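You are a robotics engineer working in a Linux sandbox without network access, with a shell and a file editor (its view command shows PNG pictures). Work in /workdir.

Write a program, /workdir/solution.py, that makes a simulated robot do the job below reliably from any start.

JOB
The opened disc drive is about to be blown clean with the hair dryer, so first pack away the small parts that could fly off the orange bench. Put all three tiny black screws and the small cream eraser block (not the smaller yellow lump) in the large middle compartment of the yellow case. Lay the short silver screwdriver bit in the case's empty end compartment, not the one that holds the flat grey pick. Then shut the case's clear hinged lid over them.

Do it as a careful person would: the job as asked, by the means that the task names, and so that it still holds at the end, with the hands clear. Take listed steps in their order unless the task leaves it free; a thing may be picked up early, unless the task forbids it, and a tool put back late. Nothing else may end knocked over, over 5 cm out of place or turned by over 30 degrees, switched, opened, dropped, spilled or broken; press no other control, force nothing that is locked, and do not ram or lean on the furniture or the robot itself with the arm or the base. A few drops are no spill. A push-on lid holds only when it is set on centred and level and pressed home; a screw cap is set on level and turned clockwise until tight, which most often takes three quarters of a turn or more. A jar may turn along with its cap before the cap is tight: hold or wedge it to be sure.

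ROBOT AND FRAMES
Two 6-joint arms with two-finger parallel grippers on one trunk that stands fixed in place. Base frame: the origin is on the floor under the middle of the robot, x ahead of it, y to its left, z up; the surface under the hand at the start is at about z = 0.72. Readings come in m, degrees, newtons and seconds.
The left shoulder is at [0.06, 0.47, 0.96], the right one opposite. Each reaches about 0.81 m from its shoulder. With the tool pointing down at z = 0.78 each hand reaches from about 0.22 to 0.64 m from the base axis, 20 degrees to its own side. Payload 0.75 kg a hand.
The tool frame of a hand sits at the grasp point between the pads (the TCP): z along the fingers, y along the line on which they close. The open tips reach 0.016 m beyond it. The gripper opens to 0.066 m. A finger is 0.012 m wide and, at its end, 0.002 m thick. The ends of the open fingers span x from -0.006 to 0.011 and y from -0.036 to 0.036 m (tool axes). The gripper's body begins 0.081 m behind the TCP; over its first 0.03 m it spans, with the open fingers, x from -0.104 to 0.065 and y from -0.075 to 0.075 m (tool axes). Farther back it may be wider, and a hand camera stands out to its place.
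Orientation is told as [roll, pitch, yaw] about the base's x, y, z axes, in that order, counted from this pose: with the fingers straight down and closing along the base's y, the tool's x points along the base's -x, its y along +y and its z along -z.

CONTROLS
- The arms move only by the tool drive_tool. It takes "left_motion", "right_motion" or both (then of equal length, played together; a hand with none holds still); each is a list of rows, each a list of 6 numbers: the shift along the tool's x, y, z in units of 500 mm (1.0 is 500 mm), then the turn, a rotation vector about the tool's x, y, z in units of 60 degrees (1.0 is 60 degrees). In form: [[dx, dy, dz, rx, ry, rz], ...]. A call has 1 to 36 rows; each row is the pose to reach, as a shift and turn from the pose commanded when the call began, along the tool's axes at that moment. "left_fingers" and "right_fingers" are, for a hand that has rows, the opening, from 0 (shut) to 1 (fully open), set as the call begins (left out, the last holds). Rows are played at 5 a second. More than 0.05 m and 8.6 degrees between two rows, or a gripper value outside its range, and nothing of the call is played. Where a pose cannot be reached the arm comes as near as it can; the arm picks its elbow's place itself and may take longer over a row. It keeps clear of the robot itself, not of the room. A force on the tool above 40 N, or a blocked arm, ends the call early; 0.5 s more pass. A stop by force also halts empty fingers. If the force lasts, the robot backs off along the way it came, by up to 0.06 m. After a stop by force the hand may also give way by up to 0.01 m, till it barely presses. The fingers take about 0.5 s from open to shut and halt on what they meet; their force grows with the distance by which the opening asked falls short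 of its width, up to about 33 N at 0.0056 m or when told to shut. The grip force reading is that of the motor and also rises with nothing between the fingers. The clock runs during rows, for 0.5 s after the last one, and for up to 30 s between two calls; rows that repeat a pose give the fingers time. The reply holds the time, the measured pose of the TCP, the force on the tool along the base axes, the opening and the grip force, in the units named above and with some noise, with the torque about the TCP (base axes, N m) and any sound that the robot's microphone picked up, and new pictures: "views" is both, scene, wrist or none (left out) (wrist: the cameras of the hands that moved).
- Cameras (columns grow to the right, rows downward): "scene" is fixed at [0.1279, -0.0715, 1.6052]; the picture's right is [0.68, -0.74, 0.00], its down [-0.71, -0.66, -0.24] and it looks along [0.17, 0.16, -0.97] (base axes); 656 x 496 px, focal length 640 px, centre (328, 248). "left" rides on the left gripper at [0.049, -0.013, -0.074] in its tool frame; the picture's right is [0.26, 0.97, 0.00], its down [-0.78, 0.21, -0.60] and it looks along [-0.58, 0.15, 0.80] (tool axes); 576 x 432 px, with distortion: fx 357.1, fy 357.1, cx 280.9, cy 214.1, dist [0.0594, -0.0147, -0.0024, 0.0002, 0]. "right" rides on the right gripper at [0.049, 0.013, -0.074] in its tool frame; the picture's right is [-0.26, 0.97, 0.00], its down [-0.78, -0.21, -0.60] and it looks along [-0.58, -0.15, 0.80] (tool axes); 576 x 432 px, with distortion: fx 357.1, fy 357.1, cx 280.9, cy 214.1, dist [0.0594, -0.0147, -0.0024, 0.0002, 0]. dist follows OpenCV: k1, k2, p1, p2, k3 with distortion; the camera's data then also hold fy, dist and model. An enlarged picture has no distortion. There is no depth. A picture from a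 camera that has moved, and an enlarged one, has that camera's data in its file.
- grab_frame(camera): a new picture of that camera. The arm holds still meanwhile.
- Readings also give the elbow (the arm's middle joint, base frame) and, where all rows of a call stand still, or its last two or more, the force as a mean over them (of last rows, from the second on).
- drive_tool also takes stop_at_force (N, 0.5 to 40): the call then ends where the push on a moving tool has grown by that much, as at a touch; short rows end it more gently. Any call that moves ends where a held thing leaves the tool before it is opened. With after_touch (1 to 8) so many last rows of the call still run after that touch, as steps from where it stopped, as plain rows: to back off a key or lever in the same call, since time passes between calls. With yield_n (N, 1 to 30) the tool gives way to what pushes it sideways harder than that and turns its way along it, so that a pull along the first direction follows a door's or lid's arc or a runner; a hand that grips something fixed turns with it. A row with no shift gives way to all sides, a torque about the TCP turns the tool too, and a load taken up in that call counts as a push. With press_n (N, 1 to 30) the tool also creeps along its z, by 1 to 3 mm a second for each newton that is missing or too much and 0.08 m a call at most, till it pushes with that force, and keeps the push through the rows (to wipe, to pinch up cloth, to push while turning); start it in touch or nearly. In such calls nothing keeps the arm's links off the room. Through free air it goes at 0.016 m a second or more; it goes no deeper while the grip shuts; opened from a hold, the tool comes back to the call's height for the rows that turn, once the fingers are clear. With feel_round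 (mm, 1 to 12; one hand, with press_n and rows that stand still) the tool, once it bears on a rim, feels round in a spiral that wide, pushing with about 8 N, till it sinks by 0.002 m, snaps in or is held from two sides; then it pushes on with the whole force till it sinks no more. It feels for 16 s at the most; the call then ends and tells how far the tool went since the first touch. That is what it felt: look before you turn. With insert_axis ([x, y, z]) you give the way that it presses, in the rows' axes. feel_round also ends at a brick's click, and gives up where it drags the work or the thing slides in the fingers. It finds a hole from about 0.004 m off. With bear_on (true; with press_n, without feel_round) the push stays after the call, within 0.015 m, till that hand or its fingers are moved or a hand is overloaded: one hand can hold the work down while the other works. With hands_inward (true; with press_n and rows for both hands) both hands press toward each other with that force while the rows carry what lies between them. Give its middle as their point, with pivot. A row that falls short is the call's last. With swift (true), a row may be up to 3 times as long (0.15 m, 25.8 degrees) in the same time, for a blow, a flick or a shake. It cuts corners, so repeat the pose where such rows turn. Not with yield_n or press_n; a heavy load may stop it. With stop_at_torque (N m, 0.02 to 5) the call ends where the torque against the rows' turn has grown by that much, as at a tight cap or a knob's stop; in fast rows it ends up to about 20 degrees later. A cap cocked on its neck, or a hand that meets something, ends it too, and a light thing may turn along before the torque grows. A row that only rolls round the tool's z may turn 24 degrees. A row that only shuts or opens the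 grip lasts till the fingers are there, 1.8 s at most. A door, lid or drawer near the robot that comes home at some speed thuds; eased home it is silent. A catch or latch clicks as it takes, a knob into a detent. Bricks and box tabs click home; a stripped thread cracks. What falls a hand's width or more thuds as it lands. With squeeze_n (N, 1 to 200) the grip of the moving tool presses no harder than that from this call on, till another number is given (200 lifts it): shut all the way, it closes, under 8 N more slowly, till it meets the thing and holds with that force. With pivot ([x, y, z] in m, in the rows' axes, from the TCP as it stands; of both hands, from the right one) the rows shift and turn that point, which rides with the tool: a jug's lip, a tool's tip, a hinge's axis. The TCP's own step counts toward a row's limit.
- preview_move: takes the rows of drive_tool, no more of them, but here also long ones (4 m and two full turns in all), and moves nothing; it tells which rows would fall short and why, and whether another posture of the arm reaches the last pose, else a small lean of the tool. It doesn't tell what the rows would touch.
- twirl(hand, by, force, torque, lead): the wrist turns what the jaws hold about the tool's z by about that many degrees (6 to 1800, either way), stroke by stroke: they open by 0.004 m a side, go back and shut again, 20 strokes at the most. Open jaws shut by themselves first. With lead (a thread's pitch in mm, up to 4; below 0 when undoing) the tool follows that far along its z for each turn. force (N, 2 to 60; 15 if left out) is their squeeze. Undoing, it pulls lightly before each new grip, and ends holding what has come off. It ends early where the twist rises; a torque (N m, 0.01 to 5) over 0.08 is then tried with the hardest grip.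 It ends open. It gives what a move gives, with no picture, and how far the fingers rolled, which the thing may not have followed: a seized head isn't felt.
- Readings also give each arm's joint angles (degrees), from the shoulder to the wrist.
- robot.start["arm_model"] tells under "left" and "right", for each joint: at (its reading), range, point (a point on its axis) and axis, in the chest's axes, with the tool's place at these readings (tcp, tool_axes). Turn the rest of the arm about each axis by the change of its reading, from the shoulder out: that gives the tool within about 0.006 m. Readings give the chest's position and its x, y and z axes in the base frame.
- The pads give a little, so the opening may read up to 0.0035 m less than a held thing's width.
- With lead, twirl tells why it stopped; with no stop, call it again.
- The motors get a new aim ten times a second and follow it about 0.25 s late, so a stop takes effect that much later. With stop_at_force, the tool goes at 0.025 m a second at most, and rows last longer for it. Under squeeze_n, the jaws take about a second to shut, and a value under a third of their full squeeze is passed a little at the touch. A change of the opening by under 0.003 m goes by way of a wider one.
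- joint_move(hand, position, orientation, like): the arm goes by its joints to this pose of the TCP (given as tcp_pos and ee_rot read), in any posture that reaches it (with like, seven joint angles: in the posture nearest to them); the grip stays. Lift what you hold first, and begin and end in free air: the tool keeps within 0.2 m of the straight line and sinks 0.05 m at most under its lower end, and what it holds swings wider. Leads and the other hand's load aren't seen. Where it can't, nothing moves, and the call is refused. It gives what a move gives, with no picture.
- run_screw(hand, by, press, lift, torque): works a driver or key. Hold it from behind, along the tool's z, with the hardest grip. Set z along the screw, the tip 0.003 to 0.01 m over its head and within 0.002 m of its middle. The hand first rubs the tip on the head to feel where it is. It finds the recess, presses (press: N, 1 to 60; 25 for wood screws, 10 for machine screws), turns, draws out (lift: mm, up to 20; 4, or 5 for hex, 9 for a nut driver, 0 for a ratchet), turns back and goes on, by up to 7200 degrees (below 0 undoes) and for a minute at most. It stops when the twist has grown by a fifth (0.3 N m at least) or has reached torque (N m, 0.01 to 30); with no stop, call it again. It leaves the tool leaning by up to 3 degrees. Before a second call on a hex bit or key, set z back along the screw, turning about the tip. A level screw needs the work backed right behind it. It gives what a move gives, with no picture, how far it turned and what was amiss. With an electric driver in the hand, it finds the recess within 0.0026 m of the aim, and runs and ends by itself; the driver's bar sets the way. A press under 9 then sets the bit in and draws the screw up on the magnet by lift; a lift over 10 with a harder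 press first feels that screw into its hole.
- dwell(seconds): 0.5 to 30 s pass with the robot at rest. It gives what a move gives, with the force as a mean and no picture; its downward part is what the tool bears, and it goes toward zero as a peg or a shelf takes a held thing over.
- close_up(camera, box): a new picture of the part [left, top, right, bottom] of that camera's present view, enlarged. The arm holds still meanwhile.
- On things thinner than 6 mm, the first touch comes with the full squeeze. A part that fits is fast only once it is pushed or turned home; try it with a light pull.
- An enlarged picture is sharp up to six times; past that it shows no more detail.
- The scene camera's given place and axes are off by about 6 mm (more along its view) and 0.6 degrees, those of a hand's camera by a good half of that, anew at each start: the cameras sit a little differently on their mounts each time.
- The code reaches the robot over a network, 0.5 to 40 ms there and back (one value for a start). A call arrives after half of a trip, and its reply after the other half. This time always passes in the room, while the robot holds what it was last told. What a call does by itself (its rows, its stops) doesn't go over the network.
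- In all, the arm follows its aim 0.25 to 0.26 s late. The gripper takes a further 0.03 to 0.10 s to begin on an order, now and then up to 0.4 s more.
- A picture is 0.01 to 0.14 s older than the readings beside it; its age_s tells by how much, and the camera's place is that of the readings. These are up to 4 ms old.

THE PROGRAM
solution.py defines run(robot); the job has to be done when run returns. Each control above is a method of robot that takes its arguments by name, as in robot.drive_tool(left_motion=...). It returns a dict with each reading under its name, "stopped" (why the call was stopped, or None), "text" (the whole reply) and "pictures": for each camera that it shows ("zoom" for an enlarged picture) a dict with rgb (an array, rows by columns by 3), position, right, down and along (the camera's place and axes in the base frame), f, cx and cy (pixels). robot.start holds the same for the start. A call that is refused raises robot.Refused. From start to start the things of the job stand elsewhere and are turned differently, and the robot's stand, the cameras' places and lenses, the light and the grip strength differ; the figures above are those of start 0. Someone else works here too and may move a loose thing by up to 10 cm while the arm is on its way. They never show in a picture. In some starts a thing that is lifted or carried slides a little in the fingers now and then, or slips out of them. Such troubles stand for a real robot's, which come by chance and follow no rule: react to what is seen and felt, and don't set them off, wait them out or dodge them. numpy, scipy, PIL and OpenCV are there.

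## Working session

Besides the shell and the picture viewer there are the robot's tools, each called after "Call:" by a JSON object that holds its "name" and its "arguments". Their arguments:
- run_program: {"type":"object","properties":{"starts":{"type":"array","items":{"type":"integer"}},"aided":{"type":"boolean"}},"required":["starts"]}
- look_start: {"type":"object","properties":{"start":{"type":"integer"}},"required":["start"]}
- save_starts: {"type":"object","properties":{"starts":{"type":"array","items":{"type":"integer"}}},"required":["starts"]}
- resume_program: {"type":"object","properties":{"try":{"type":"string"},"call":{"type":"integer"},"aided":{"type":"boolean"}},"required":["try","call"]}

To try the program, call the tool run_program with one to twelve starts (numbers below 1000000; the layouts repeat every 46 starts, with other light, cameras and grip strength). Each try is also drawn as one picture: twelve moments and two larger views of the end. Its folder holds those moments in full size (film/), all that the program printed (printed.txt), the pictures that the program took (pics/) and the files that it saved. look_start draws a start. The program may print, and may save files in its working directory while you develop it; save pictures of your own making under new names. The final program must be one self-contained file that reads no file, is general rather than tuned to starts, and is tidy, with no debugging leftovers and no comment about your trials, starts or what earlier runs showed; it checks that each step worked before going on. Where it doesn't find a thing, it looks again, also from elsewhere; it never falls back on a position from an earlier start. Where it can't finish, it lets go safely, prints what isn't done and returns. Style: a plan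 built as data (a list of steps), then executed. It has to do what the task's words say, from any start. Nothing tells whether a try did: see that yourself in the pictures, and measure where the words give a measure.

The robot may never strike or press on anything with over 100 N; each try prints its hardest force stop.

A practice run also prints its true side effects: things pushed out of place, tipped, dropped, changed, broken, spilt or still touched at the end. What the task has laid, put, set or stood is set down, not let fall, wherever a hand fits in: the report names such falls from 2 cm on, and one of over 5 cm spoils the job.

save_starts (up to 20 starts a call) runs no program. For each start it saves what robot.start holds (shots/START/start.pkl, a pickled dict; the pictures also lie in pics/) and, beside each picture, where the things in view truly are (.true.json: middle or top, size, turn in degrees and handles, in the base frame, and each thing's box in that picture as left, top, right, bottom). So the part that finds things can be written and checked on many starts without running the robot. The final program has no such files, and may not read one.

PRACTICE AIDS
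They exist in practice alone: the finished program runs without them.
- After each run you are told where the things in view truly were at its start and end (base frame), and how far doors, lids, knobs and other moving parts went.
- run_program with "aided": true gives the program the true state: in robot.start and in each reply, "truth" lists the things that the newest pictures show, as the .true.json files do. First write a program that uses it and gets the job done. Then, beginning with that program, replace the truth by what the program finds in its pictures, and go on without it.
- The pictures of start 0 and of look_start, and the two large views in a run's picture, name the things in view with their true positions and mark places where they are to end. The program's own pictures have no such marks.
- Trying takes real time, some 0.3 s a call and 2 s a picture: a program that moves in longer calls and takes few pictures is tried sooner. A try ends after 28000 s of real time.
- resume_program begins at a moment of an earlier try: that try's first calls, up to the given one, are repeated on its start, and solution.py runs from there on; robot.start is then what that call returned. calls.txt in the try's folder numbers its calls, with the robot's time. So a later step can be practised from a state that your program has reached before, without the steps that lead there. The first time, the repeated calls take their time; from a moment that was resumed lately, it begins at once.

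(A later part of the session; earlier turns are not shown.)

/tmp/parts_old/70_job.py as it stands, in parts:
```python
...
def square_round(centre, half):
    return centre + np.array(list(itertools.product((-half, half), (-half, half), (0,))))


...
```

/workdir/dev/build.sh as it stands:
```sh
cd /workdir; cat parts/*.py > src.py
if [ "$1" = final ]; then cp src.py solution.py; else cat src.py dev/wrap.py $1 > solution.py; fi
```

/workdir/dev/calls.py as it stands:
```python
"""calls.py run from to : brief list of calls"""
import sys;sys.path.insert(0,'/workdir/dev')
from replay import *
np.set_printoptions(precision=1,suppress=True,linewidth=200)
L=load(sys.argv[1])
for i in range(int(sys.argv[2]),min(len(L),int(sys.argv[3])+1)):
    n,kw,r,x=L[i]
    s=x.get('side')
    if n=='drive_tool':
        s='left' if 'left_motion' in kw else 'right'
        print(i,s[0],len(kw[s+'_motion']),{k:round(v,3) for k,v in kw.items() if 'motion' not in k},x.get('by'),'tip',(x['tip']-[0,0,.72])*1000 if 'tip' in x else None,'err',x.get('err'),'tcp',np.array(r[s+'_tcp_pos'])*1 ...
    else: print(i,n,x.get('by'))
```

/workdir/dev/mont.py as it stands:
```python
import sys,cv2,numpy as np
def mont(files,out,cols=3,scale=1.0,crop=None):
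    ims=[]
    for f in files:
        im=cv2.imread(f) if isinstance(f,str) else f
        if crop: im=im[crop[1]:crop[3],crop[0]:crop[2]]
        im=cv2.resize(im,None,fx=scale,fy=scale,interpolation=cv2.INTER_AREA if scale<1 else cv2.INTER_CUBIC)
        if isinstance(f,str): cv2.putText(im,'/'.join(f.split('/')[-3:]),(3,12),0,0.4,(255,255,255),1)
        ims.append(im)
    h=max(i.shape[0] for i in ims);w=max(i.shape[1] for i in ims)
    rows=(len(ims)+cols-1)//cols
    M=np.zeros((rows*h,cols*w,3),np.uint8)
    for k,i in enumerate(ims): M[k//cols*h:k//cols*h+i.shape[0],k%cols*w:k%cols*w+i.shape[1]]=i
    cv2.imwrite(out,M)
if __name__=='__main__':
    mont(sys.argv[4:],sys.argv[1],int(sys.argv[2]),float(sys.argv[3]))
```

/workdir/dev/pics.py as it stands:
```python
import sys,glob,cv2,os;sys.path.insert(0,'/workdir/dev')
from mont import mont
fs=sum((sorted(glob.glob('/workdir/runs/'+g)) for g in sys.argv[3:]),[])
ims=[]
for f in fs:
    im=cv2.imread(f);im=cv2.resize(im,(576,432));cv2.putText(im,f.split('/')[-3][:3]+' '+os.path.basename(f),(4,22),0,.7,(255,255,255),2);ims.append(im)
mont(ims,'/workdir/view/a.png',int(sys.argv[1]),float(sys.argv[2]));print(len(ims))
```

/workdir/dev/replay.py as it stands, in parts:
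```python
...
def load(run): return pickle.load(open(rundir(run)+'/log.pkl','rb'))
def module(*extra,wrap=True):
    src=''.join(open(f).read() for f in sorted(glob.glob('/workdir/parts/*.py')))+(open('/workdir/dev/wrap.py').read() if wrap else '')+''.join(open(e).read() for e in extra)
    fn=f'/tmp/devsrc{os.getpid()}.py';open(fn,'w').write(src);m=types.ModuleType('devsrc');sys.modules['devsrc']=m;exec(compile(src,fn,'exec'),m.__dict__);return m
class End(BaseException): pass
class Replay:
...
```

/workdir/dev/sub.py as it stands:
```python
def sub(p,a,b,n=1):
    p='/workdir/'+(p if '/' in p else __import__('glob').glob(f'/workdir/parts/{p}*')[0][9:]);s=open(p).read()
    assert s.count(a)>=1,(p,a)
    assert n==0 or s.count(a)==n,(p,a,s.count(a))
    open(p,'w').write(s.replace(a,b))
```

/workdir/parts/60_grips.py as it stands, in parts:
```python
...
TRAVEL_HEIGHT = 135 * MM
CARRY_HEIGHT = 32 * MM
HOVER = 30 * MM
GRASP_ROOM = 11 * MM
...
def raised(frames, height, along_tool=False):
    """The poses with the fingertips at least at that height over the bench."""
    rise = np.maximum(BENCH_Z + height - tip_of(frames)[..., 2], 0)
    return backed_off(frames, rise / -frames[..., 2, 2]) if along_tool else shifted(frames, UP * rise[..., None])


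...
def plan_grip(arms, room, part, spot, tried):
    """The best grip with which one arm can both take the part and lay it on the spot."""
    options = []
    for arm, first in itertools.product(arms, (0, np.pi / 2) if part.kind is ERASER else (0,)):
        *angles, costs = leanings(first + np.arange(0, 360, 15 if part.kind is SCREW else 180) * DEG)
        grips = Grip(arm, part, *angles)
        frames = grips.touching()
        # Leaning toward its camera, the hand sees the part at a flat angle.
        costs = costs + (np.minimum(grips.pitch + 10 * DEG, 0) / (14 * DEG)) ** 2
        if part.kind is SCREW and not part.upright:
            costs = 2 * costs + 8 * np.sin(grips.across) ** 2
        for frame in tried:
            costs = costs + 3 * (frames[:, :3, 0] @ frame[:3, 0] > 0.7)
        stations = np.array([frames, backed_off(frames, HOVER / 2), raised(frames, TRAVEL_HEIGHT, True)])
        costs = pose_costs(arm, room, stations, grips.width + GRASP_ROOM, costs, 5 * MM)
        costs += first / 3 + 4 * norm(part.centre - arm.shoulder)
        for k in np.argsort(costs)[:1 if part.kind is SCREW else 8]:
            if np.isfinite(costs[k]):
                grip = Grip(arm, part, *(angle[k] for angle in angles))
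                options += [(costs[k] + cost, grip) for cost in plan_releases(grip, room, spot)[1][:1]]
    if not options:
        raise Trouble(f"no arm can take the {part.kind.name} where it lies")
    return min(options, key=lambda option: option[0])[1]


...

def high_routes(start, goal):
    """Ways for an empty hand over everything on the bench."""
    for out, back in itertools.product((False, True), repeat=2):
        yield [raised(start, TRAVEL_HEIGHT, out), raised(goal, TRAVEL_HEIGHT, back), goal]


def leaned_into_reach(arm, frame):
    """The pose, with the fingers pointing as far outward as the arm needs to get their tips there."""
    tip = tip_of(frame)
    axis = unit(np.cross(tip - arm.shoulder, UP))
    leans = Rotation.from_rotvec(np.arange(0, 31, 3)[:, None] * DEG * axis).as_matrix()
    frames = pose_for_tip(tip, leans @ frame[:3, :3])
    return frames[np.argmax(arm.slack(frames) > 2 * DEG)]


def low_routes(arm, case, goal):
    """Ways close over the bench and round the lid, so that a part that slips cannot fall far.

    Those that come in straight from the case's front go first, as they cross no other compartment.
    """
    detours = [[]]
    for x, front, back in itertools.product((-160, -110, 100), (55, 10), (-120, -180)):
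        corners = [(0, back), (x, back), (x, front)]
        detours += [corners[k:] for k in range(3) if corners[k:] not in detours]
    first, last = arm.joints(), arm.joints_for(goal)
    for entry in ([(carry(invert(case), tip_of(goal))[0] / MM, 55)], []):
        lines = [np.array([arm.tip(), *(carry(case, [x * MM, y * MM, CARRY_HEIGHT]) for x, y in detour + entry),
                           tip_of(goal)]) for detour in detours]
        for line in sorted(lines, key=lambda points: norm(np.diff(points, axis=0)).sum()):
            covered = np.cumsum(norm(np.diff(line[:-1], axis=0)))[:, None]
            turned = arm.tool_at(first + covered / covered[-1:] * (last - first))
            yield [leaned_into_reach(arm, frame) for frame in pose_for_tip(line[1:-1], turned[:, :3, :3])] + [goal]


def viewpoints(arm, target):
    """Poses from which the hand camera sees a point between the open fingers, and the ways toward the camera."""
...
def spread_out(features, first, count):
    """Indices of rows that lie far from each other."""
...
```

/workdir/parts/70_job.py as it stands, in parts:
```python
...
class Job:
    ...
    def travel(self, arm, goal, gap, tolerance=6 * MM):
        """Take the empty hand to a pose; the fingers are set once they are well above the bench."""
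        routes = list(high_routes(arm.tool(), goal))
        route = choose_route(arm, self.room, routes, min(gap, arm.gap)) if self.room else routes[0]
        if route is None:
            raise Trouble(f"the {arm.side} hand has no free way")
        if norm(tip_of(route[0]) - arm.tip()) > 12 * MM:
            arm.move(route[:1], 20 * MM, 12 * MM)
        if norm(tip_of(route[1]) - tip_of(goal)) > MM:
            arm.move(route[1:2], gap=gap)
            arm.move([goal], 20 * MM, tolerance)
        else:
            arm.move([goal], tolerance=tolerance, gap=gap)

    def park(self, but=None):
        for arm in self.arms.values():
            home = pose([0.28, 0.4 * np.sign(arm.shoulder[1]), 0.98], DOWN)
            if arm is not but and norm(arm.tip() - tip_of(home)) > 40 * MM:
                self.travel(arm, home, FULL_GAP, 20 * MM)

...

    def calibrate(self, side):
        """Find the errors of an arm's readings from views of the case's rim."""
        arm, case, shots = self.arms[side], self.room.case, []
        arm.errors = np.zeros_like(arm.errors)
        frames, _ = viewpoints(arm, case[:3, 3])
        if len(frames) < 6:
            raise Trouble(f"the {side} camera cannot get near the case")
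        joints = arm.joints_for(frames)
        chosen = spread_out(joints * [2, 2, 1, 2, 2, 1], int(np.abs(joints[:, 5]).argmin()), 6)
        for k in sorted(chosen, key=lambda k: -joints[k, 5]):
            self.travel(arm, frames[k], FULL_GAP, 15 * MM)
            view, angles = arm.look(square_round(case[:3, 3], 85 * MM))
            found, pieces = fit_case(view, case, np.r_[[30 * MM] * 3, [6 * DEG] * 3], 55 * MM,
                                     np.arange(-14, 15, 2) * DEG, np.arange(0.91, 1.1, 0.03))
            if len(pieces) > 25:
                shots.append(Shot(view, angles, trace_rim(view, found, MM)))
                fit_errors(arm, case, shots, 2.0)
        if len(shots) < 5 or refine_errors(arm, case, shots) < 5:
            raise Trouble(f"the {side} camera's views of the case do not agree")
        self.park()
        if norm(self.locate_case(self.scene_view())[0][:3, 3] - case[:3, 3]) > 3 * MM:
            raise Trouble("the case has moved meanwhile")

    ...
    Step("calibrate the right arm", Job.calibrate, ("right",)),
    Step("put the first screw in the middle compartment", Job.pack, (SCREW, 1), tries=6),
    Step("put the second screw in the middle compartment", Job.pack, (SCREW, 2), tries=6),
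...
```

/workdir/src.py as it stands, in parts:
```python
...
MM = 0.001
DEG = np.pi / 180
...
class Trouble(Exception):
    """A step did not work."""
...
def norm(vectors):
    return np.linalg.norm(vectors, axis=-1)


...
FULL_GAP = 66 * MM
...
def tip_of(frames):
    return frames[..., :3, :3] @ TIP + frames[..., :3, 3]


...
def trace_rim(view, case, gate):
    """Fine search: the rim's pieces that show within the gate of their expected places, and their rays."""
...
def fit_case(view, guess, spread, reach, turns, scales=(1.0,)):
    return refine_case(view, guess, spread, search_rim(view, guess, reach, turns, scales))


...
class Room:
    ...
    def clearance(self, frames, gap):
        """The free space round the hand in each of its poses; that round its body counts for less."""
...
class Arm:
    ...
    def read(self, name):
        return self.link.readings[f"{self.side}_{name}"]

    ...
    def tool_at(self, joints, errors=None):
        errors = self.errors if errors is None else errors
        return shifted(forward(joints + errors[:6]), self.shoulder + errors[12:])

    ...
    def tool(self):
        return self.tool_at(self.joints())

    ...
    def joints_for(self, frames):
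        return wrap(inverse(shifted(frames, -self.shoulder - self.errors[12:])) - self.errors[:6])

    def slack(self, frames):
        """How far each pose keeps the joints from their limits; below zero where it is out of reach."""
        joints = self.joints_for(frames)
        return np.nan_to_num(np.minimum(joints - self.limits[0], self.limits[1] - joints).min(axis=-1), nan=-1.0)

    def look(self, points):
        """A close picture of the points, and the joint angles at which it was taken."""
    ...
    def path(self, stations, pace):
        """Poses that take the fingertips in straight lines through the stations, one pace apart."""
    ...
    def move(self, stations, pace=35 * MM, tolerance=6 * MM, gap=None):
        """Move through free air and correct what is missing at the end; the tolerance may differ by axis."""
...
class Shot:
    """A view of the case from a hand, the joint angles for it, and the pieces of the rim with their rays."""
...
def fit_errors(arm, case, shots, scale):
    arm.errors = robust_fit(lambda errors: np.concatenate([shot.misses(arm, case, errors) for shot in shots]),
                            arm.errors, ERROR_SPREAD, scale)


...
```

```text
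truly, at the start (base frame, m): screw case middle well top [0.457, 0.002, 0.723], turned -45.0 degrees; laptop screw middle [0.428, -0.209, 0.723], turned 29.0 degrees; eraser middle [0.305, 0.161, 0.723], turned -1.0 degrees; driver bit middle [0.284, -0.056, 0.723], turned 105.0 degrees; screw case near well top [0.428, -0.027, 0.723], turned -45.0 degrees; clear case lid middle [0.499, -0.033, 0.774], turned to 110.0 degrees (shut 0.0, open 180.0); laser sled middle [0.565, 0.333, 0.76], slid to 0.0 (shut 0.0, open 0.016); near memory clip middle [0.604, 0.198, 0.748], turned to 0.0 degrees (shut 0.0, open 4.0); drive spindle middle [0.602, 0.324, 0.76], turned to -0.0 degrees (shut 0.0, open 360.0); memory module middle [0.623, 0.227, 0.746], turned -40.0 degrees; disc tray middle [0.593, 0.339, 0.756], slid to 0.0 (shut 0.0, open 0.095); disc drive middle [0.603, 0.323, 0.758], turned -56.0 degrees; prying pick middle [0.48, 0.048, 0.724], turned -45.0 degrees; opened laptop middle [0.612, 0.231, 0.74], turned -40.0 degrees; black laptop lid middle [0.611, 0.23, 0.723], turned to -0.0 degrees (shut 0.0, open 125.0); far memory clip middle [0.649, 0.251, 0.748], turned to 0.0 degrees (shut 0.0, open 4.0)
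truly, at the end (base frame, m): laptop screw middle [0.363, 0.139, 0.723], turned -160.0 degrees; screw case middle well top [0.457, 0.002, 0.723], turned -45.0 degrees; laptop screw middle [0.259, -0.011, 0.723], turned -16.0 degrees; eraser middle [0.305, 0.161, 0.723], turned -1.0 degrees; driver bit middle [0.284, -0.056, 0.723], turned 105.0 degrees; screw case near well top [0.428, -0.027, 0.723], turned -45.0 degrees; clear case lid middle [0.499, -0.033, 0.774], turned to 110.0 degrees (shut 0.0, open 180.0); red meter plug middle [0.307, 0.401, 0.758], turned -57.0 degrees; range dial middle [0.307, 0.452, 0.756], turned to -0.0 degrees (shut 0.0, open 330.0); test lead middle [0.313, 0.475, 0.748]; test lead middle [0.27, 0.377, 0.73]; multimeter middle [0.34, 0.471, 0.737], turned -57.0 degrees; network plug middle [0.245, 0.395, 0.724], turned -92.0 degrees; white usb lead middle [0.192, 0.516, 0.734]; white network cable middle [0.187, 0.516, 0.736]; laser sled middle [0.565, 0.333, 0.76], slid to 0.0 (shut 0.0, open 0.016)
truly, parts that move: clear case lid turns from 0 (shut) to 180 (open) degrees: 110 at the start, 110 to 110 on the way, 110 at the end; laser sled slides from 0 (shut) to 16 (open) mm: 0 at the start, 0 to 0 on the way, 0 at the end; near memory clip turns from 0 (shut) to 4 (open) degrees: 0 at the start, 0 to 0 on the way, 0 at the end; drive spindle turns from 0 (shut) to 360 (open) degrees: -0 at the start, -0 to -0 on the way, -0 at the end; disc tray slides from 0 (shut) to 95 (open) mm: 0 at the start, 0 to 0 on the way, 0 at the end; black laptop lid turns from 0 (shut) to 125 (open) degrees: -0 at the start, -0 to -0 on the way, -0 at the end; far memory clip turns from 0 (shut) to 4 (open) degrees: 0 at the start, 0 to 0 on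 the way, 0 at the end; range dial turns from 0 (shut) to 330 (open) degrees: -0 at the start, -0 to -0 on the way, -0 at the end
Could not calibrate the right arm at this attempt: the right arm stopped: stopped in row 13 (right hand): the force on the tool passed its limit at 40 N (the readings are from after the stop); the commanded pose is now the measured one.
Could not calibrate the right arm at this attempt: the right arm stopped: stopped in row 24 (right hand): the force on the tool passed its limit at 40 N (the readings are from after the stop); the commanded pose is now the measured one.
Could not calibrate the right arm at this attempt: the right arm stopped: stopped in row 13 (right hand): the force on the tool passed its limit at 40 N (the readings are from after the stop); the commanded pose is now the measured one.
Not done: calibrate the right arm; put the first screw in the middle compartment; put the second screw in the middle compartment; put the third screw in the middle compartment; put the eraser in the middle compartment; lay the bit in the empty end compartment; check that the screws are still in the case; check that the eraser is still in the case; check that the bit is still in the case; shut the lid; take the hands clear.

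start 229: the program ran to its end; ended at 350 s after 235 calls; force stops 0; side effects: none; picture: runs/039_start229/film.png
truly, at the start (base frame, m): laptop screw middle [0.424, 0.213, 0.723], turned -25.0 degrees; screw case middle well top [0.475, -0.072, 0.723], turned -90.0 degrees; eraser middle [0.528, 0.006, 0.723], turned 7.0 degrees; driver bit middle [0.328, 0.097, 0.723], turned 50.0 degrees; screw case near well top [0.433, -0.072, 0.723], turned -90.0 degrees; clear case lid middle [0.48, -0.126, 0.774], turned to 110.0 degrees (shut 0.0, open 180.0); screw case middle [0.48, -0.07, 0.729], turned -90.0 degrees; prying pick middle [0.524, -0.055, 0.724], turned -90.0 degrees; test lead middle [0.607, 0.325, 0.73]; hair dryer cord middle [0.593, -0.253, 0.726]; red meter plug middle [0.651, 0.316, 0.758], turned -102.0 degrees; zero knob middle [0.704, 0.308, 0.755], turned to -0.0 degrees (shut -90.0, open 90.0); range dial middle [0.687, 0.352, 0.756], turned to -0.0 degrees (shut 0.0, open 330.0); black meter plug middle [0.668, 0.396, 0.758], turned -102.0 degrees; mains tester middle [0.722, -0.211, 0.727], turned 5.0 degrees; near memory clip middle [0.717, -0.038, 0.748], turned to 0.0 degrees (shut 0.0, open 4.0)
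truly, at the end (base frame, m): laptop screw middle [0.485, -0.087, 0.725], turned 61.0 degrees; screw case middle well top [0.471, -0.072, 0.723], turned -90.0 degrees; eraser middle [0.463, -0.089, 0.726], turned -3.0 degrees; driver bit middle [0.426, -0.072, 0.726], turned 83.0 degrees; screw case near well top [0.43, -0.072, 0.723], turned -90.0 degrees; clear case lid middle [0.476, -0.071, 0.739], turned to -0.0 degrees (shut 0.0, open 180.0); floor fan vanes middle [0.283, -0.664, 0.99], turned to 0.0 degrees (shut 0.0, open 180.0); network plug middle [0.603, 0.356, 0.724], turned -137.0 degrees; test lead middle [0.607, 0.325, 0.73]; hair dryer cord middle [0.593, -0.253, 0.726]; red meter plug middle [0.651, 0.316, 0.758], turned -102.0 degrees; black meter plug middle [0.668, 0.396, 0.758], turned -102.0 degrees; white network cable middle [0.648, 0.482, 0.736]
truly, parts that move: clear case lid turns from 0 (shut) to 180 (open) degrees: 110 at the start, -0 to 110.2 on the way, -0 at the end; zero knob turns from -90 (shut) to 90 (open) degrees: -0 at the start, -0 to -0 on the way, -0 at the end; range dial turns from 0 (shut) to 330 (open) degrees: -0 at the start, -0 to -0 on the way, -0 at the end; near memory clip turns from 0 (shut) to 4 (open) degrees: 0 at the start, 0 to 0 on the way, 0 at the end; black laptop lid turns from 0 (shut) to 125 (open) degrees: -0 at the start, -0 to -0 on the way, -0 at the end; far memory clip turns from 0 (shut) to 4 (open) degrees: 0 at the start, 0 to 0 on the way, 0 at the end; laser sled slides from 0 (shut) to 16 (open) mm: 0 at the start, 0 to 0 on the way, 0 at the end; silver laptop lid turns from 0 (shut) to 130 (open) degrees: -0 at the start, -0 to -0 on the way, -0 at the end
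The screws, the eraser and the bit are packed and the lid is shut.
```

```bash
cd /workdir && cat > dev/q.py <<'EOF'
"""q.py run from to: joints, tcp and force of drive calls"""
import sys;sys.path.insert(0,'/workdir/dev')
from replay import *
np.set_printoptions(precision=0,suppress=True,linewidth=200,formatter={'float':lambda v:f'{v:.0f}'})
L=load(sys.argv[1])
for i in range(int(sys.argv[2]),min(int(sys.argv[3])+1,len(L))):
    n,kw,r,x=L[i]
    if n=='drive_tool':
        s='left' if 'left_motion' in kw else 'right';print(i,s[0],len(kw[s+'_motion']),'tcp',np.array(r[s+'_tcp_pos'])*1e3,'q',np.array(r[s+'_joint angles']),'F',np.array(r[s+'_force']),(r['stopped'] or '')[:18])
EOF
cut -c1-150 runs/039_start248/dev.txt | grep -v '!!'; python dev/q.py 039_start248 22 50; cut -c1-150 runs/039_start21/dev.txt | grep -v '!!'; python dev/q.py 039_start21 22 60; python dev/pics.py 4 0.55 '039_start21/film/*'
```

```text
13 survey [364.92 -86.41] -0.3 lid 109 s(545,-231|0.38) s(429,-210|0.16) s(228,-13|0.19) s(421,151|0.19) s(718,435|0.46) b(393,-14|0.04) e(329,-1|0.10
25 cal left [ 0.55 -0.26 -0.02 -3.41  1.15 -4.93] [-0.29  1.77 -4.68] [ 0.12 -0.1  -0.13] [-6.79 -9.79  0.03] 6 [(54, 0.18), (61, 0.28), (62, 0.24), (
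36 TROUBLE the right hand has no free way
48 survey [364.93 -86.43] -0.3 lid 109 s(545,-231|0.31) s(429,-210|0.16) s(228,-13|0.19) s(421,151|0.20) s(718,435|0.47) b(393,-14|0.04) e(329,-1|0.10
56 TROUBLE the right hand has no free way
68 survey [364.92 -86.42] -0.3 lid 109 s(545,-231|0.33) s(429,-210|0.17) s(228,-13|0.20) s(421,151|0.20) s(718,435|0.48) b(393,-14|0.04) e(329,-1|0.10
76 TROUBLE the right hand has no free way
88 survey [364.92 -86.41] -0.3 lid 109 s(545,-231|0.33) s(429,-210|0.15) s(228,-13|0.20) s(421,151|0.19) s(718,435|0.47) b(393,-14|0.04) e(329,-1|0.10
22 l 15 tcp [336 -66 861] q [55 46 0 62 28 58 62] F [-12 18 1] 
24 l 18 tcp [402 -90 865] q [56 50 0 54 9 48 150] F [-11 16 2] 
26 l 28 tcp [291 416 977] q [15 -22 0 128 -2 73 9] F [12 -3 -1] 
29 r 26 tcp [439 -25 866] q [45 52 0 45 13 80 149] F [-22 -22 -2] 
31 r 16 tcp [325 -59 867] q [51 21 0 106 32 32 78] F [12 13 -4] 
33 r 28 tcp [296 -67 868] q [66 51 0 52 -16 107 10] F [-12 -26 -0] 
35 r 17 tcp [276 -204 870] q [59 5 0 125 -19 45 -4] F [7 12 -2] 
37 r 17 tcp [293 -384 978] q [19 -17 0 124 1 75 18] F [-1 0 -10] 
49 r 26 tcp [438 -23 866] q [45 52 0 45 13 79 149] F [-23 -24 -2] 
9 survey [435.97  -0.98] 44.2 lid 109 s(401,-215|0.15) s(235,-15|0.19) s(341,132|0.23) b(258,-61|0.02) e(282,155|0.05)
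21 cal left [-0.02  0.09 -0.28 -0.69  3.2   3.37] [0.21 1.   4.79] [ 0.26 -0.13 -0.06] [-12.91  -3.8   -0.11] 6 [(48, 0.43), (61, 0.21), (62, 0.2), (6
33 TROUBLE the right arm stopped: stopped in row 13 (right hand): the force on the tool passed its limit at 40 N (the readings are from after the stop
34 TROUBLE the right arm stopped: stopped in row 3 (right hand): the force on the tool passed its limit at 40 N (the readings are from after the stop)
35 TROUBLE the right arm stopped: stopped in row 24 (right hand): the force on the tool passed its limit at 40 N (the readings are from after the stop
43 survey [435.98  -0.99] 44.1 lid 109 s(401,-215|0.15) s(235,-15|0.19) s(341,132|0.23) b(258,-61|0.02) e(282,155|0.05)
52 TROUBLE the right arm stopped: stopped in row 13 (right hand): the force on the tool passed its limit at 40 N (the readings are from after the stop
60 survey [435.98  -1.  ] 44.1 lid 109 s(401,-215|0.16) s(235,-15|0.20) s(341,132|0.23) b(258,-61|0.01) e(282,155|0.05)
22 l 27 tcp [304 401 979] q [16 -20 0 126 0 70 19] F [12 -2 -0] 
25 r 28 tcp [495 -0 865] q [42 52 0 48 18 60 158] F [-20 -19 -0] 
27 r 23 tcp [421 -16 866] q [41 51 0 52 32 77 47] F [16 14 -4] 
29 r 23 tcp [351 -71 872] q [63 34 0 79 -23 70 -0] F [10 21 -2] 
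31 r 16 tcp [507 -145 872] q [31 61 0 28 14 103 -68] F [-11 -6 1] 
33 r 20 tcp [490 -57 868] q [48 59 0 31 -13 88 -97] F [-4 -5 -1] stopped in row 13 
34 r 24 tcp [487 -63 872] q [48 56 0 37 -12 85 -96] F [-21 -25 -3] stopped in row 3 (
35 r 24 tcp [496 -30 864] q [44 58 0 34 3 78 25] F [-4 -6 0] stopped in row 24 
36 r 20 tcp [281 -402 979] q [16 -22 0 128 1 74 16] F [13 5 2] 
44 r 28 tcp [493 6 868] q [43 53 0 47 19 61 158] F [-24 -22 -2] 
46 r 23 tcp [418 -13 870] q [42 50 0 52 32 77 47] F [23 21 -3] 
48 r 23 tcp [350 -71 872] q [63 34 0 80 -24 69 -0] F [10 20 -3] 
50 r 16 tcp [506 -144 870] q [31 61 0 28 14 103 -68] F [-30 -18 -2] 
52 r 20 tcp [488 -60 869] q [48 59 0 32 -12 89 -96] F [-20 -20 -4] stopped in row 13 
53 r 24 tcp [307 -394 975] q [17 -16 0 124 1 73 19] F [13 4 -0] 
12
```

View /workdir/view/a.png

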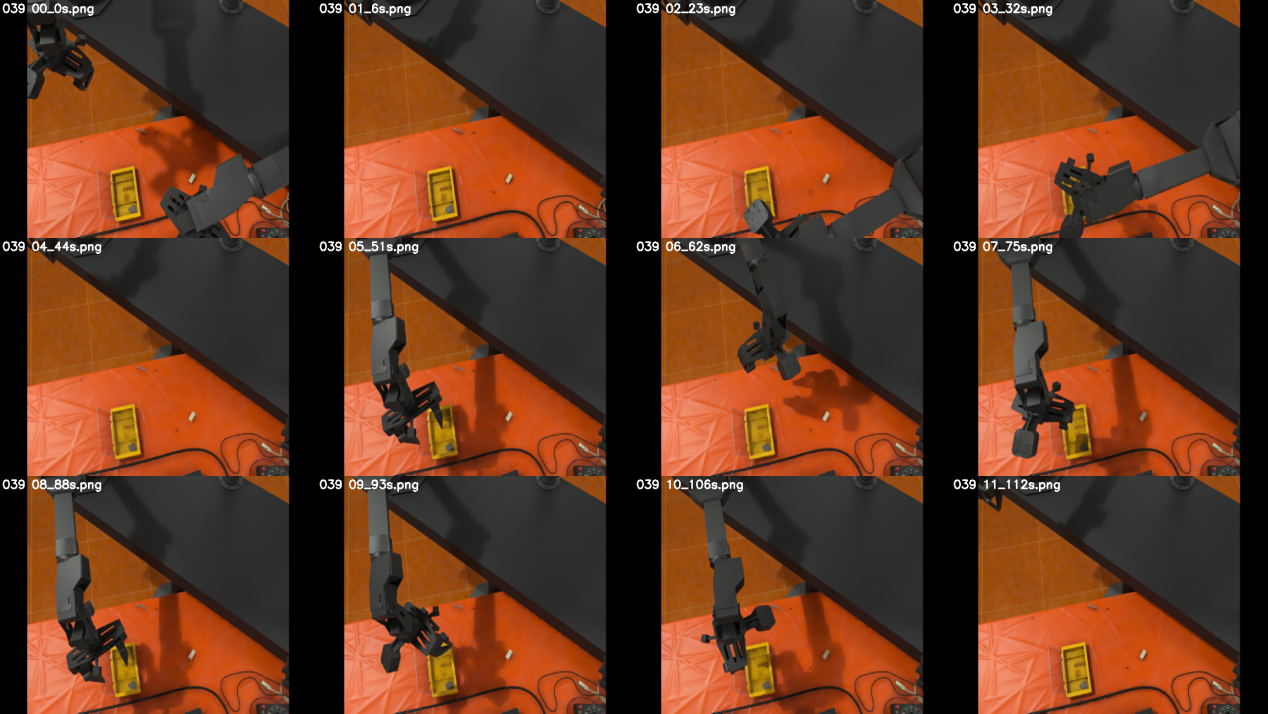

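```bash
cd /workdir && cat > dev/t_force.py <<'EOF'
import sys;sys.path.insert(0,'/workdir/dev')
from replay import *
R=[];S=[];M=[]
for run in sorted(sum((glob.glob('/workdir/runs/'+a) for a in sys.argv[1:]),[])):
    if not os.path.exists(run+'/log.pkl'): continue
    L=load(run);r0=len(R);low=(99,)
    for i,(n,kw,r,x) in enumerate(L):
        if n!='drive_tool': continue
        s='left' if 'left_motion' in kw else 'right';e=r[s+'_joint angles'][3];R.append((e,np.linalg.norm(r[s+'_force'])))
        if 'path' in x: low=min(low,(round(np.degrees(x['path'][:,2].min())),i,x['by'].split('/')[1][:6]))
        if r['stopped'] and 'force' in r['stopped']: S.append(f"{os.path.basename(run)}:{i} e{e:.0f} {x.get('by')}")
    M.append((low,os.path.basename(run)))
R=np.array(R)
for a in list(range(25,70,5))+[70,80,90]:
    k=(R[:,0]>=a)&(R[:,0]<a+5)
    if k.any(): print(a,k.sum(),np.percentile(R[k,1],[50,90,99,100]).round())
print(*S,sep='; ');print(*sorted(M)[:24])
EOF
python dev/t_force.py '020*' '023*' '025*' '027*' '030*' '039*'
cat > /tmp/c.py <<'EOF'
import sys;sys.path.insert(0,'/workdir/dev')
from replay import *
np.set_printoptions(precision=0,suppress=True,linewidth=200,formatter={'float':lambda v:f'{v:.0f}'})
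m=module(wrap=False);cr=m.choose_route
def spy(arm,room,routes,gap):
    r=cr(arm,room,routes,gap)
    if r is None:
        F=arm.path(routes[0],.008);print(m.tip_of(F[[0,-1]])*1e3,arm.joints_for(F[[0,-1]])/m.DEG,arm.slack(F)/m.DEG,room.clearance(F,gap)*1e3,arm.errors[12:]*1e3,sep='\n');raise End()
    return r
m.choose_route=spy
try: m.run(Replay('039_start248'))
except End as e: print(e)
EOF
python /tmp/c.py
```

```text
25 5 [13. 27. 34. 35.]
30 7 [ 8. 30. 32. 33.]
35 37 [26. 33. 36. 37.]
40 160 [28. 32. 35. 37.]
45 591 [23. 31. 34. 37.]
50 1145 [21. 29. 32. 35.]
55 1286 [20. 28. 31. 34.]
60 692 [20. 26. 29. 31.]
65 582 [16. 24. 27. 31.]
70 568 [15. 22. 25. 28.]
80 356 [16. 21. 23. 27.]
90 317 [13. 19. 22. 25.]
025_start76:52 e119 None; 039_start21:33 e31 None; 039_start21:34 e37 None; 039_start21:35 e34 None; 039_start21:52 e32 None
((26, 37, 'travel'), '039_start245') ((28, 213, 'travel'), '020_start54') ((29, 31, 'travel'), '039_start21') ((30, 37, 'travel'), '023_start60') ((33, 22, 'travel'), '030_start134') ((35, 18, 'travel'), '023_start65') ((35, 37, 'travel'), '039_start2005') ((36, 225, 'travel'), '039_start2004') ((36, 235, 'travel'), '025_start76') ((37, 18, 'travel'), '023_start63') ((37, 37, 'travel'), '027_start85') ((38, 92, 'carry_'), '020_start52') ((38, 178, 'travel'), '027_start80') ((38, 203, 'travel'), '039_start96') ((38, 242, 'travel'), '030_start98') ((39, 21, 'travel'), '027_start89') ((39, 33, 'travel'), '025_start68') ((39, 113, 'carry_'), '027_start84') ((39, 209, 'travel'), '023_start58') ((39, 213, 'travel'), '027_start86') ((39, 229, 'travel'), '039_start313') ((39, 276, 'travel'), '030_start118') ((39, 308, 'travel'), '030_start93') ((40, 17, 'travel'), '030_start91')
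[[259 -213 856]
 [nan nan nan]]
[[59 5 125 -19 45 -4]
 [nan nan nan nan nan nan]]
[30 -57 -57 -57 -57 -57 -57 -57 -57 -57 -57 -57 -57 -57 -57 -57 -57 -57 -57 -57 -57 -57 -57 -57 -57 -57 -57 -57 -57 -57 -57 -57 -57 -57 -57]
[29 nan nan nan nan nan nan nan nan nan nan nan nan nan nan nan nan nan nan nan nan nan nan nan nan nan nan nan nan nan nan nan nan nan nan]
[-25 -14 -0]
```

```bash
cd /workdir && cat > /tmp/e.py <<'EOF'
import sys;sys.path.insert(0,'/workdir/dev')
from sub import sub
s=open('/workdir/parts/70_job.py').read()
sub('70',s[s.index('    def calibrate('):s.index('        if len(shots) < 5 or')],'''    def shoot_case(self, arm, posture):
        """A shot of the case from the viewpoint that comes nearest to a posture of the arm."""
        case = self.room.case
        frames, _ = viewpoints(arm, case[:3, 3])
        frame = frames[norm(arm.joints_for(frames) - posture).argmin()] if len(frames) else arm.tool_at(posture)
        self.travel(arm, frame, FULL_GAP, 15 * MM)
        view, joints = arm.look(square_round(case[:3, 3], 85 * MM))
        found, pieces = fit_case(view, case, np.r_[[30 * MM] * 3, [6 * DEG] * 3], 55 * MM,
                                 np.arange(-14, 15, 2) * DEG, np.arange(0.91, 1.1, 0.03))
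        if len(pieces) <= 25:
            raise Trouble("the rim of the case does not show")
        return Shot(view, joints, trace_rim(view, found, MM))

    def calibrate(self, side):
        """Find the errors of an arm's readings from six views of the case's rim; three more are in reserve."""
        arm, case, shots = self.arms[side], self.room.case, []
        self.park(but=arm)
        arm.errors = np.zeros_like(arm.errors)
        postures = arm.joints_for(viewpoints(arm, case[:3, 3])[0])
        if len(postures) < 9:
            raise Trouble(f"the {side} camera cannot get near the case")
        postures = postures[spread_out(postures * [2, 2, 1, 2, 2, 1], int(np.abs(postures[:, 5]).argmin()), 9)]
        for posture in [*sorted(postures[:6], key=lambda joints: -joints[5]), *postures[6:]]:
            with suppress(Trouble):
                shots.append(self.shoot_case(arm, posture))
                fit_errors(arm, case, shots, 2.0)
            if len(shots) == 6:
                break
''')
sub('70','routes = list(high_routes(arm.tool(), goal))','routes = list(high_routes(arm, goal))')
sub('70','''        if norm(tip_of(route[1]) - tip_of(goal)) > MM:
            arm.move(route[1:2], gap=gap)
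            arm.move([goal], 20 * MM, tolerance)
        else:
            arm.move([goal], tolerance=tolerance, gap=gap)
''','''        if norm(tip_of(route[-2]) - tip_of(goal)) > MM:
            arm.move(route[1:-1], gap=gap)
            arm.move([goal], 20 * MM, tolerance)
        else:
            arm.move(route[1:-1], tolerance=tolerance, gap=gap)
''')
s=open('/workdir/parts/60_grips.py').read()
sub('60',s[s.index('def high_routes('):s.index('def leaned_into_reach')],'')
sub('60','def low_routes(','''def high_routes(arm, goal):
    """Ways for an empty hand over everything on the bench: straight ones, then ones that follow the joints."""
    firsts, lasts = ([raised(frame, TRAVEL_HEIGHT, along) for along in (False, True)] for frame in (arm.tool(), goal))
    firsts.append(leaned_into_reach(arm, firsts[0]))
    for straight, first, last in itertools.product((True, False), firsts, lasts):
        between = np.linspace(arm.joints_for(first), arm.joints_for(last), 2 if straight else 4)[1:-1]
        yield [first, *raised(arm.tool_at(between), TRAVEL_HEIGHT), last, goal]


def low_routes(''')
EOF
python /tmp/e.py; ALL=1 python dev/fake.py 1 3; grep -v '!!' runs/039_start301/dev.txt | grep -E 'survey|grip|TROUB|handlook' | cut -c1-170 | sed -n 1,24p; echo; grep -v '!!' runs/039_start305/dev.txt | grep -E 'survey|grip|TROUB|handlook|seen|touch' | cut -c1-150 | sed -n 5,14p
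```

```text
1 sR35,0 z9 sR-15,-5 z9 sR20,0 z9 eL30,10 z17 bR5,0 z10 0.0
3 sL0,0 z8 sR40,15 z16 sL0,0 z8 eL5,5 z7 bL5,0 z10 0.7
13 survey [461.06  17.61] 45.0 lid 109 s(718,-237|0.56) s(319,12|0.13) s(314,169|0.19) b(369,-69|0.11) e(368,149|0.05)
43 grip screw [319.25  12.75] left [210.  -5.   0.] t 1.3
81 survey [461.05  17.63] 45.1 lid 109 s(718,-237|0.56) s(314,169|0.19) b(369,-69|0.11) e(368,149|0.05) s+(9,20|1.17)
81 grip screw [314.12 169.63] left [165.   0.   0.] t 1.2
113 survey [461.03  17.64] 45.1 lid 109 s(718,-237|0.57) b(369,-69|0.10) e(368,149|0.05) s+(-1,11|1.16) s+(11,20|1.16)
113 grip screw [ 718.5  -237.25] right [135.  35.  10.] t 0.4
117 TROUBLE the screw is not where it was seen
130 survey [461.06  17.65] 45.1 lid 109 s(718,-237|0.56) b(369,-69|0.10) e(368,149|0.05) s+(-1,11|1.16) s+(11,20|1.16)
130 grip screw [ 718.5  -237.25] right [ 75.  35. -10.] t 0.5
133 TROUBLE the screw is not where it was seen
146 survey [461.04  17.63] 45.1 lid 109 s(718,-237|0.57) b(369,-69|0.10) e(368,149|0.05) s+(-1,11|1.16) s+(10,20|1.17)
146 grip screw [ 718.5  -237.25] right [135.  35.  10.] t 0.4
151 TROUBLE the screw is not where it was seen
164 survey [461.06  17.64] 45.1 lid 109 s(718,-237|0.58) b(369,-69|0.10) e(368,149|0.05) s+(-1,11|1.16) s+(10,20|1.17)
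166   handlook right [461.06  17.64] s(718,-237|0.58) b(369,-69|0.10) e(368,149|0.05) s+(-1,11|1.16) s+(10,20|1.17) s(475,-43|0.43) s?(-54,30|1.29)
166 grip screw [475.61 -43.41] right [210.  40.  10.] t 1.9
170 TROUBLE the screw is not where it was seen
183 survey [461.05  17.65] 45.1 lid 109 s(718,-237|0.57) b(369,-69|0.10) e(368,149|0.05) s+(-1,11|1.16) s+(10,20|1.17)
185   handlook right [461.05  17.65] s(718,-237|0.57) b(369,-69|0.10) e(368,149|0.05) s+(-1,11|1.16) s+(10,20|1.17) s(475,-43|0.45)
185 grip screw [475.22 -43.48] right [165.  40.  10.] t 2.2
219 survey [461.04  17.64] 45.0 lid 109 s(718,-237|0.56) b(369,-69|0.09) e(368,149|0.05) s+(6,-16|1.15) s+(-1,11|1.16) s+(11,20|1.16)
219 grip eraser [368.12 149.23] left [270. -10.   0.] t 1.6
251 survey [460.71  17.09] 45.1 lid 109 s(718,-237|0.54) b(369,-69|0.09) s+(6,-16|1.13) s+(0,11|1.16) s+(11,20|1.16) e+(-12,-21|1.07)
251 grip bit [369.46 -69.38] right [0. 5. 0.] t 1.9

78 survey [487.28 -30.32] 45.2 lid 112 s(614,-259|0.23) s(333,-66|0.21) b(350,17|0.05) e(383,139|0.10) s+(6,18|1.19)
78 grip screw [333.75 -66.25] right [210.   0.   0.] t 1.1
81   seen screw [-0.27  0.07] 0.0 up 0.95
85   touch [0.14 0.14 1.29]
103 TROUBLE the fingers do not feel the screw
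118 survey [487.29 -30.33] 45.2 lid 112 s(614,-259|0.22) s(303,0|0.18) s(718,327|0.52) b(350,17|0.05) e(383,139|0.10) s+(5,18|1.19)
118 grip screw [303.75  -0.75] right [270.  -5.   0.] t 1.3
121   seen screw [-0.15 -0.45] -10.0  0.91
121 grip screw [303.6  -1.2] right [165.   5.   0.] t 1.2
125   seen screw [ 1.98 -0.51] 0.0  0.92
```

```bash
cd /workdir && grep -E '^(18[6-9]|19[0-9]) ' runs/039_start301/dev.txt | cut -c1-100; python dev/calls.py 039_start305 82 103 | sed 's/tip None err None//; s/right_//; s/.squeeze_n.: 200, //' | cut -c1-140; python dev/show.py 039_start301 4 0.6 155 166 170 189
```

```text
189   seen screw [ 2.35 -1.55] 0.0 up 0.97
193   touch [0.26 0.09 1.61]
197   holds 0.0008 z 31
82 r 7 {} move/straddle tip [334.2 -65.5  13.8] err [0.7 0.7 0.8] tcp [342.4 -52.3 749.2] F [1.8 5.7 5.4] gap 15.7 0.1  
83 r 7 {} move/straddle tip [333.5 -66.7   3.8] err [ 0.  -0.5 -0.7] tcp [341.8 -53.5 739.2] F [-0.5  0.3  5.3] gap 15.7 0.0  
84 r 2 {} glide/g tip [333.6 -66.1   1.3] err [0.1 0.  1.3] tcp [341.9 -53.  736.7] F [-0.2 -0.2  9.7] gap 15.7 0.0  
85 r 2 {} glide/g tip [333.6 -66.    1.3] err [0.1 0.1 4.3] tcp [341.9 -52.9 736.7] F [-2.  -3.2 13. ] gap 15.5 0.1  
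86 r 4 {} move/straddle tip [334.2 -66.4   2.8] err [ 0.7 -0.2 -1.3] tcp [342.3 -53.2 738.2] F [ 7.4 11.2 -9.3] gap 15.7 0.0  
87 r 2 {} move/straddle tip [334.3 -66.5   4.2] err [ 0.8 -0.3  0.1] tcp [342.4 -53.3 739.6] F [ 8.2 12.4 -8.4] gap 15.7 0.0  
88 r 3 {'fingers': 0.02} None  tcp [342.7 -53.4 739.6] F [ 4.8  8.9 -2.4] gap 1.9 0.1  
89 r 2 {'fingers': 0.182} None  tcp [342.8 -53.2 739.6] F [ 4.7  6.7 -1.6] gap 12.0 0.0  
90 r 3 {'fingers': 0.02} None  tcp [342.1 -54.1 739.9] F [ 0.   0.8 -1.9] gap 1.9 0.0  
91 r 2 {'fingers': 0.091} None  tcp [342.2 -54.1 740. ] F [-0.4  0.4 -0.9] gap 6.1 0.0  
92 r 3 {'fingers': 0.02} None  tcp [342.4 -53.8 740.3] F [ 0.1  0.9 -1.8] gap 1.9 0.1  
93 r 2 {'fingers': 0.258} None  tcp [342.5 -53.7 740.3] F [ 5.3  7.4 -2.4] gap 17.0 0.0  
94 r 3 {'fingers': 0.02} None  tcp [342.5 -53.6 740.3] F [ 5.2  7.  -2. ] gap 1.9 0.0  
95 r 2 {'fingers': 0.136} None  tcp [343.  -53.1 740.1] F [ 4.9  5.4 -1.7] gap 9.9 0.1  
96 r 3 {'fingers': 0.02} None  tcp [342.6 -53.7 740.1] F [-0.1 -0.6 -3.7] gap 1.9 0.1  
97 r 2 {'fingers': 0.205} None  tcp [342.9 -53.2 740.1] F [ 4.4  6.7 -1.1] gap 13.9 0.1  
98 r 3 {'fingers': 0.02} None  tcp [342.5 -53.7 740.2] F [-5.3 -7.3 -1.1] gap 1.8 0.1  
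99 r 2 {'fingers': 0.114} None  tcp [342.9 -53.2 740.3] F [ 4.6  7.6 -1.5] gap 7.7 0.0  
100 r 3 {'fingers': 0.02} None  tcp [342.5 -53.7 740.5] F [-5.1 -7.1 -1.4] gap 1.4 0.1  
101 r 2 {'fingers': 0.28} None  tcp [342.9 -53.2 740.5] F [ 5.7  8.4 -2. ] gap 18.4 0.0  
102 r 3 {'fingers': 0.02} None  tcp [342.8 -53.3 740.6] F [ 4.7  7.1 -1.5] gap 0.6 0.0  
103 r 4 {'fingers': 0.085} None  tcp [343.  -53.1 740.5] F [ 3.6  5.9 -2.7] gap 5.4 0.0  
4
```

View /workdir/view/a.png

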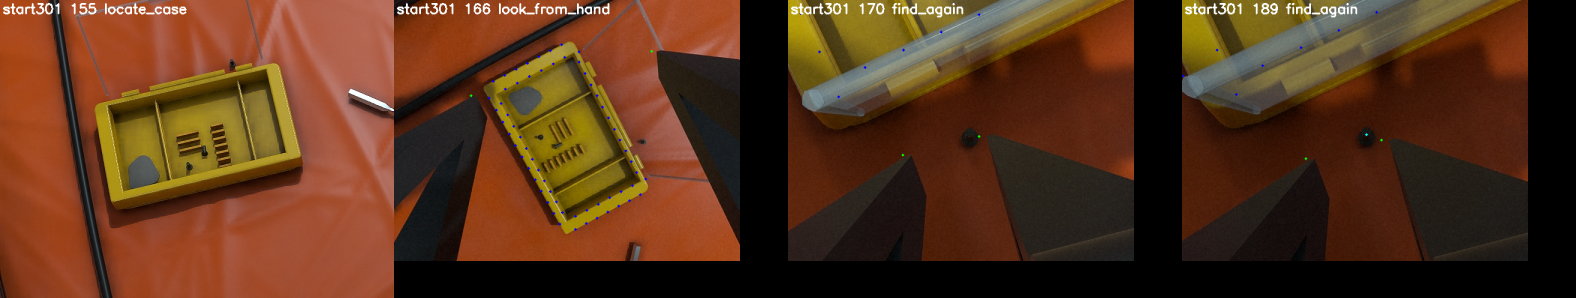

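```bash
cd /workdir && sed -i 's/^HOVER = 30/HOVER = 40/' parts/60_grips.py && sed -i 's/, tries=6),/, tries=10),/' parts/70_job.py && sed -i 's/backed_off(frames, HOVER \/ 2)/backed_off(frames, 0.4 * HOVER)/' parts/60_grips.py && (OMP_NUM_THREADS=1 python dev/fake.py $(seq 0 22) > /tmp/f1.txt 2>&1 &  OMP_NUM_THREADS=1 python dev/fake.py $(seq 23 45) > /tmp/f2.txt 2>&1; wait); cat /tmp/f1.txt /tmp/f2.txt | sed 's/ z[0-9]*//g' | grep -E '!!|Error| -[0-9.]*$' | cut -c1-170; bash dev/build.sh
```

```text
26 sL0,0 sR25,0 sR20,5 -2.9
```

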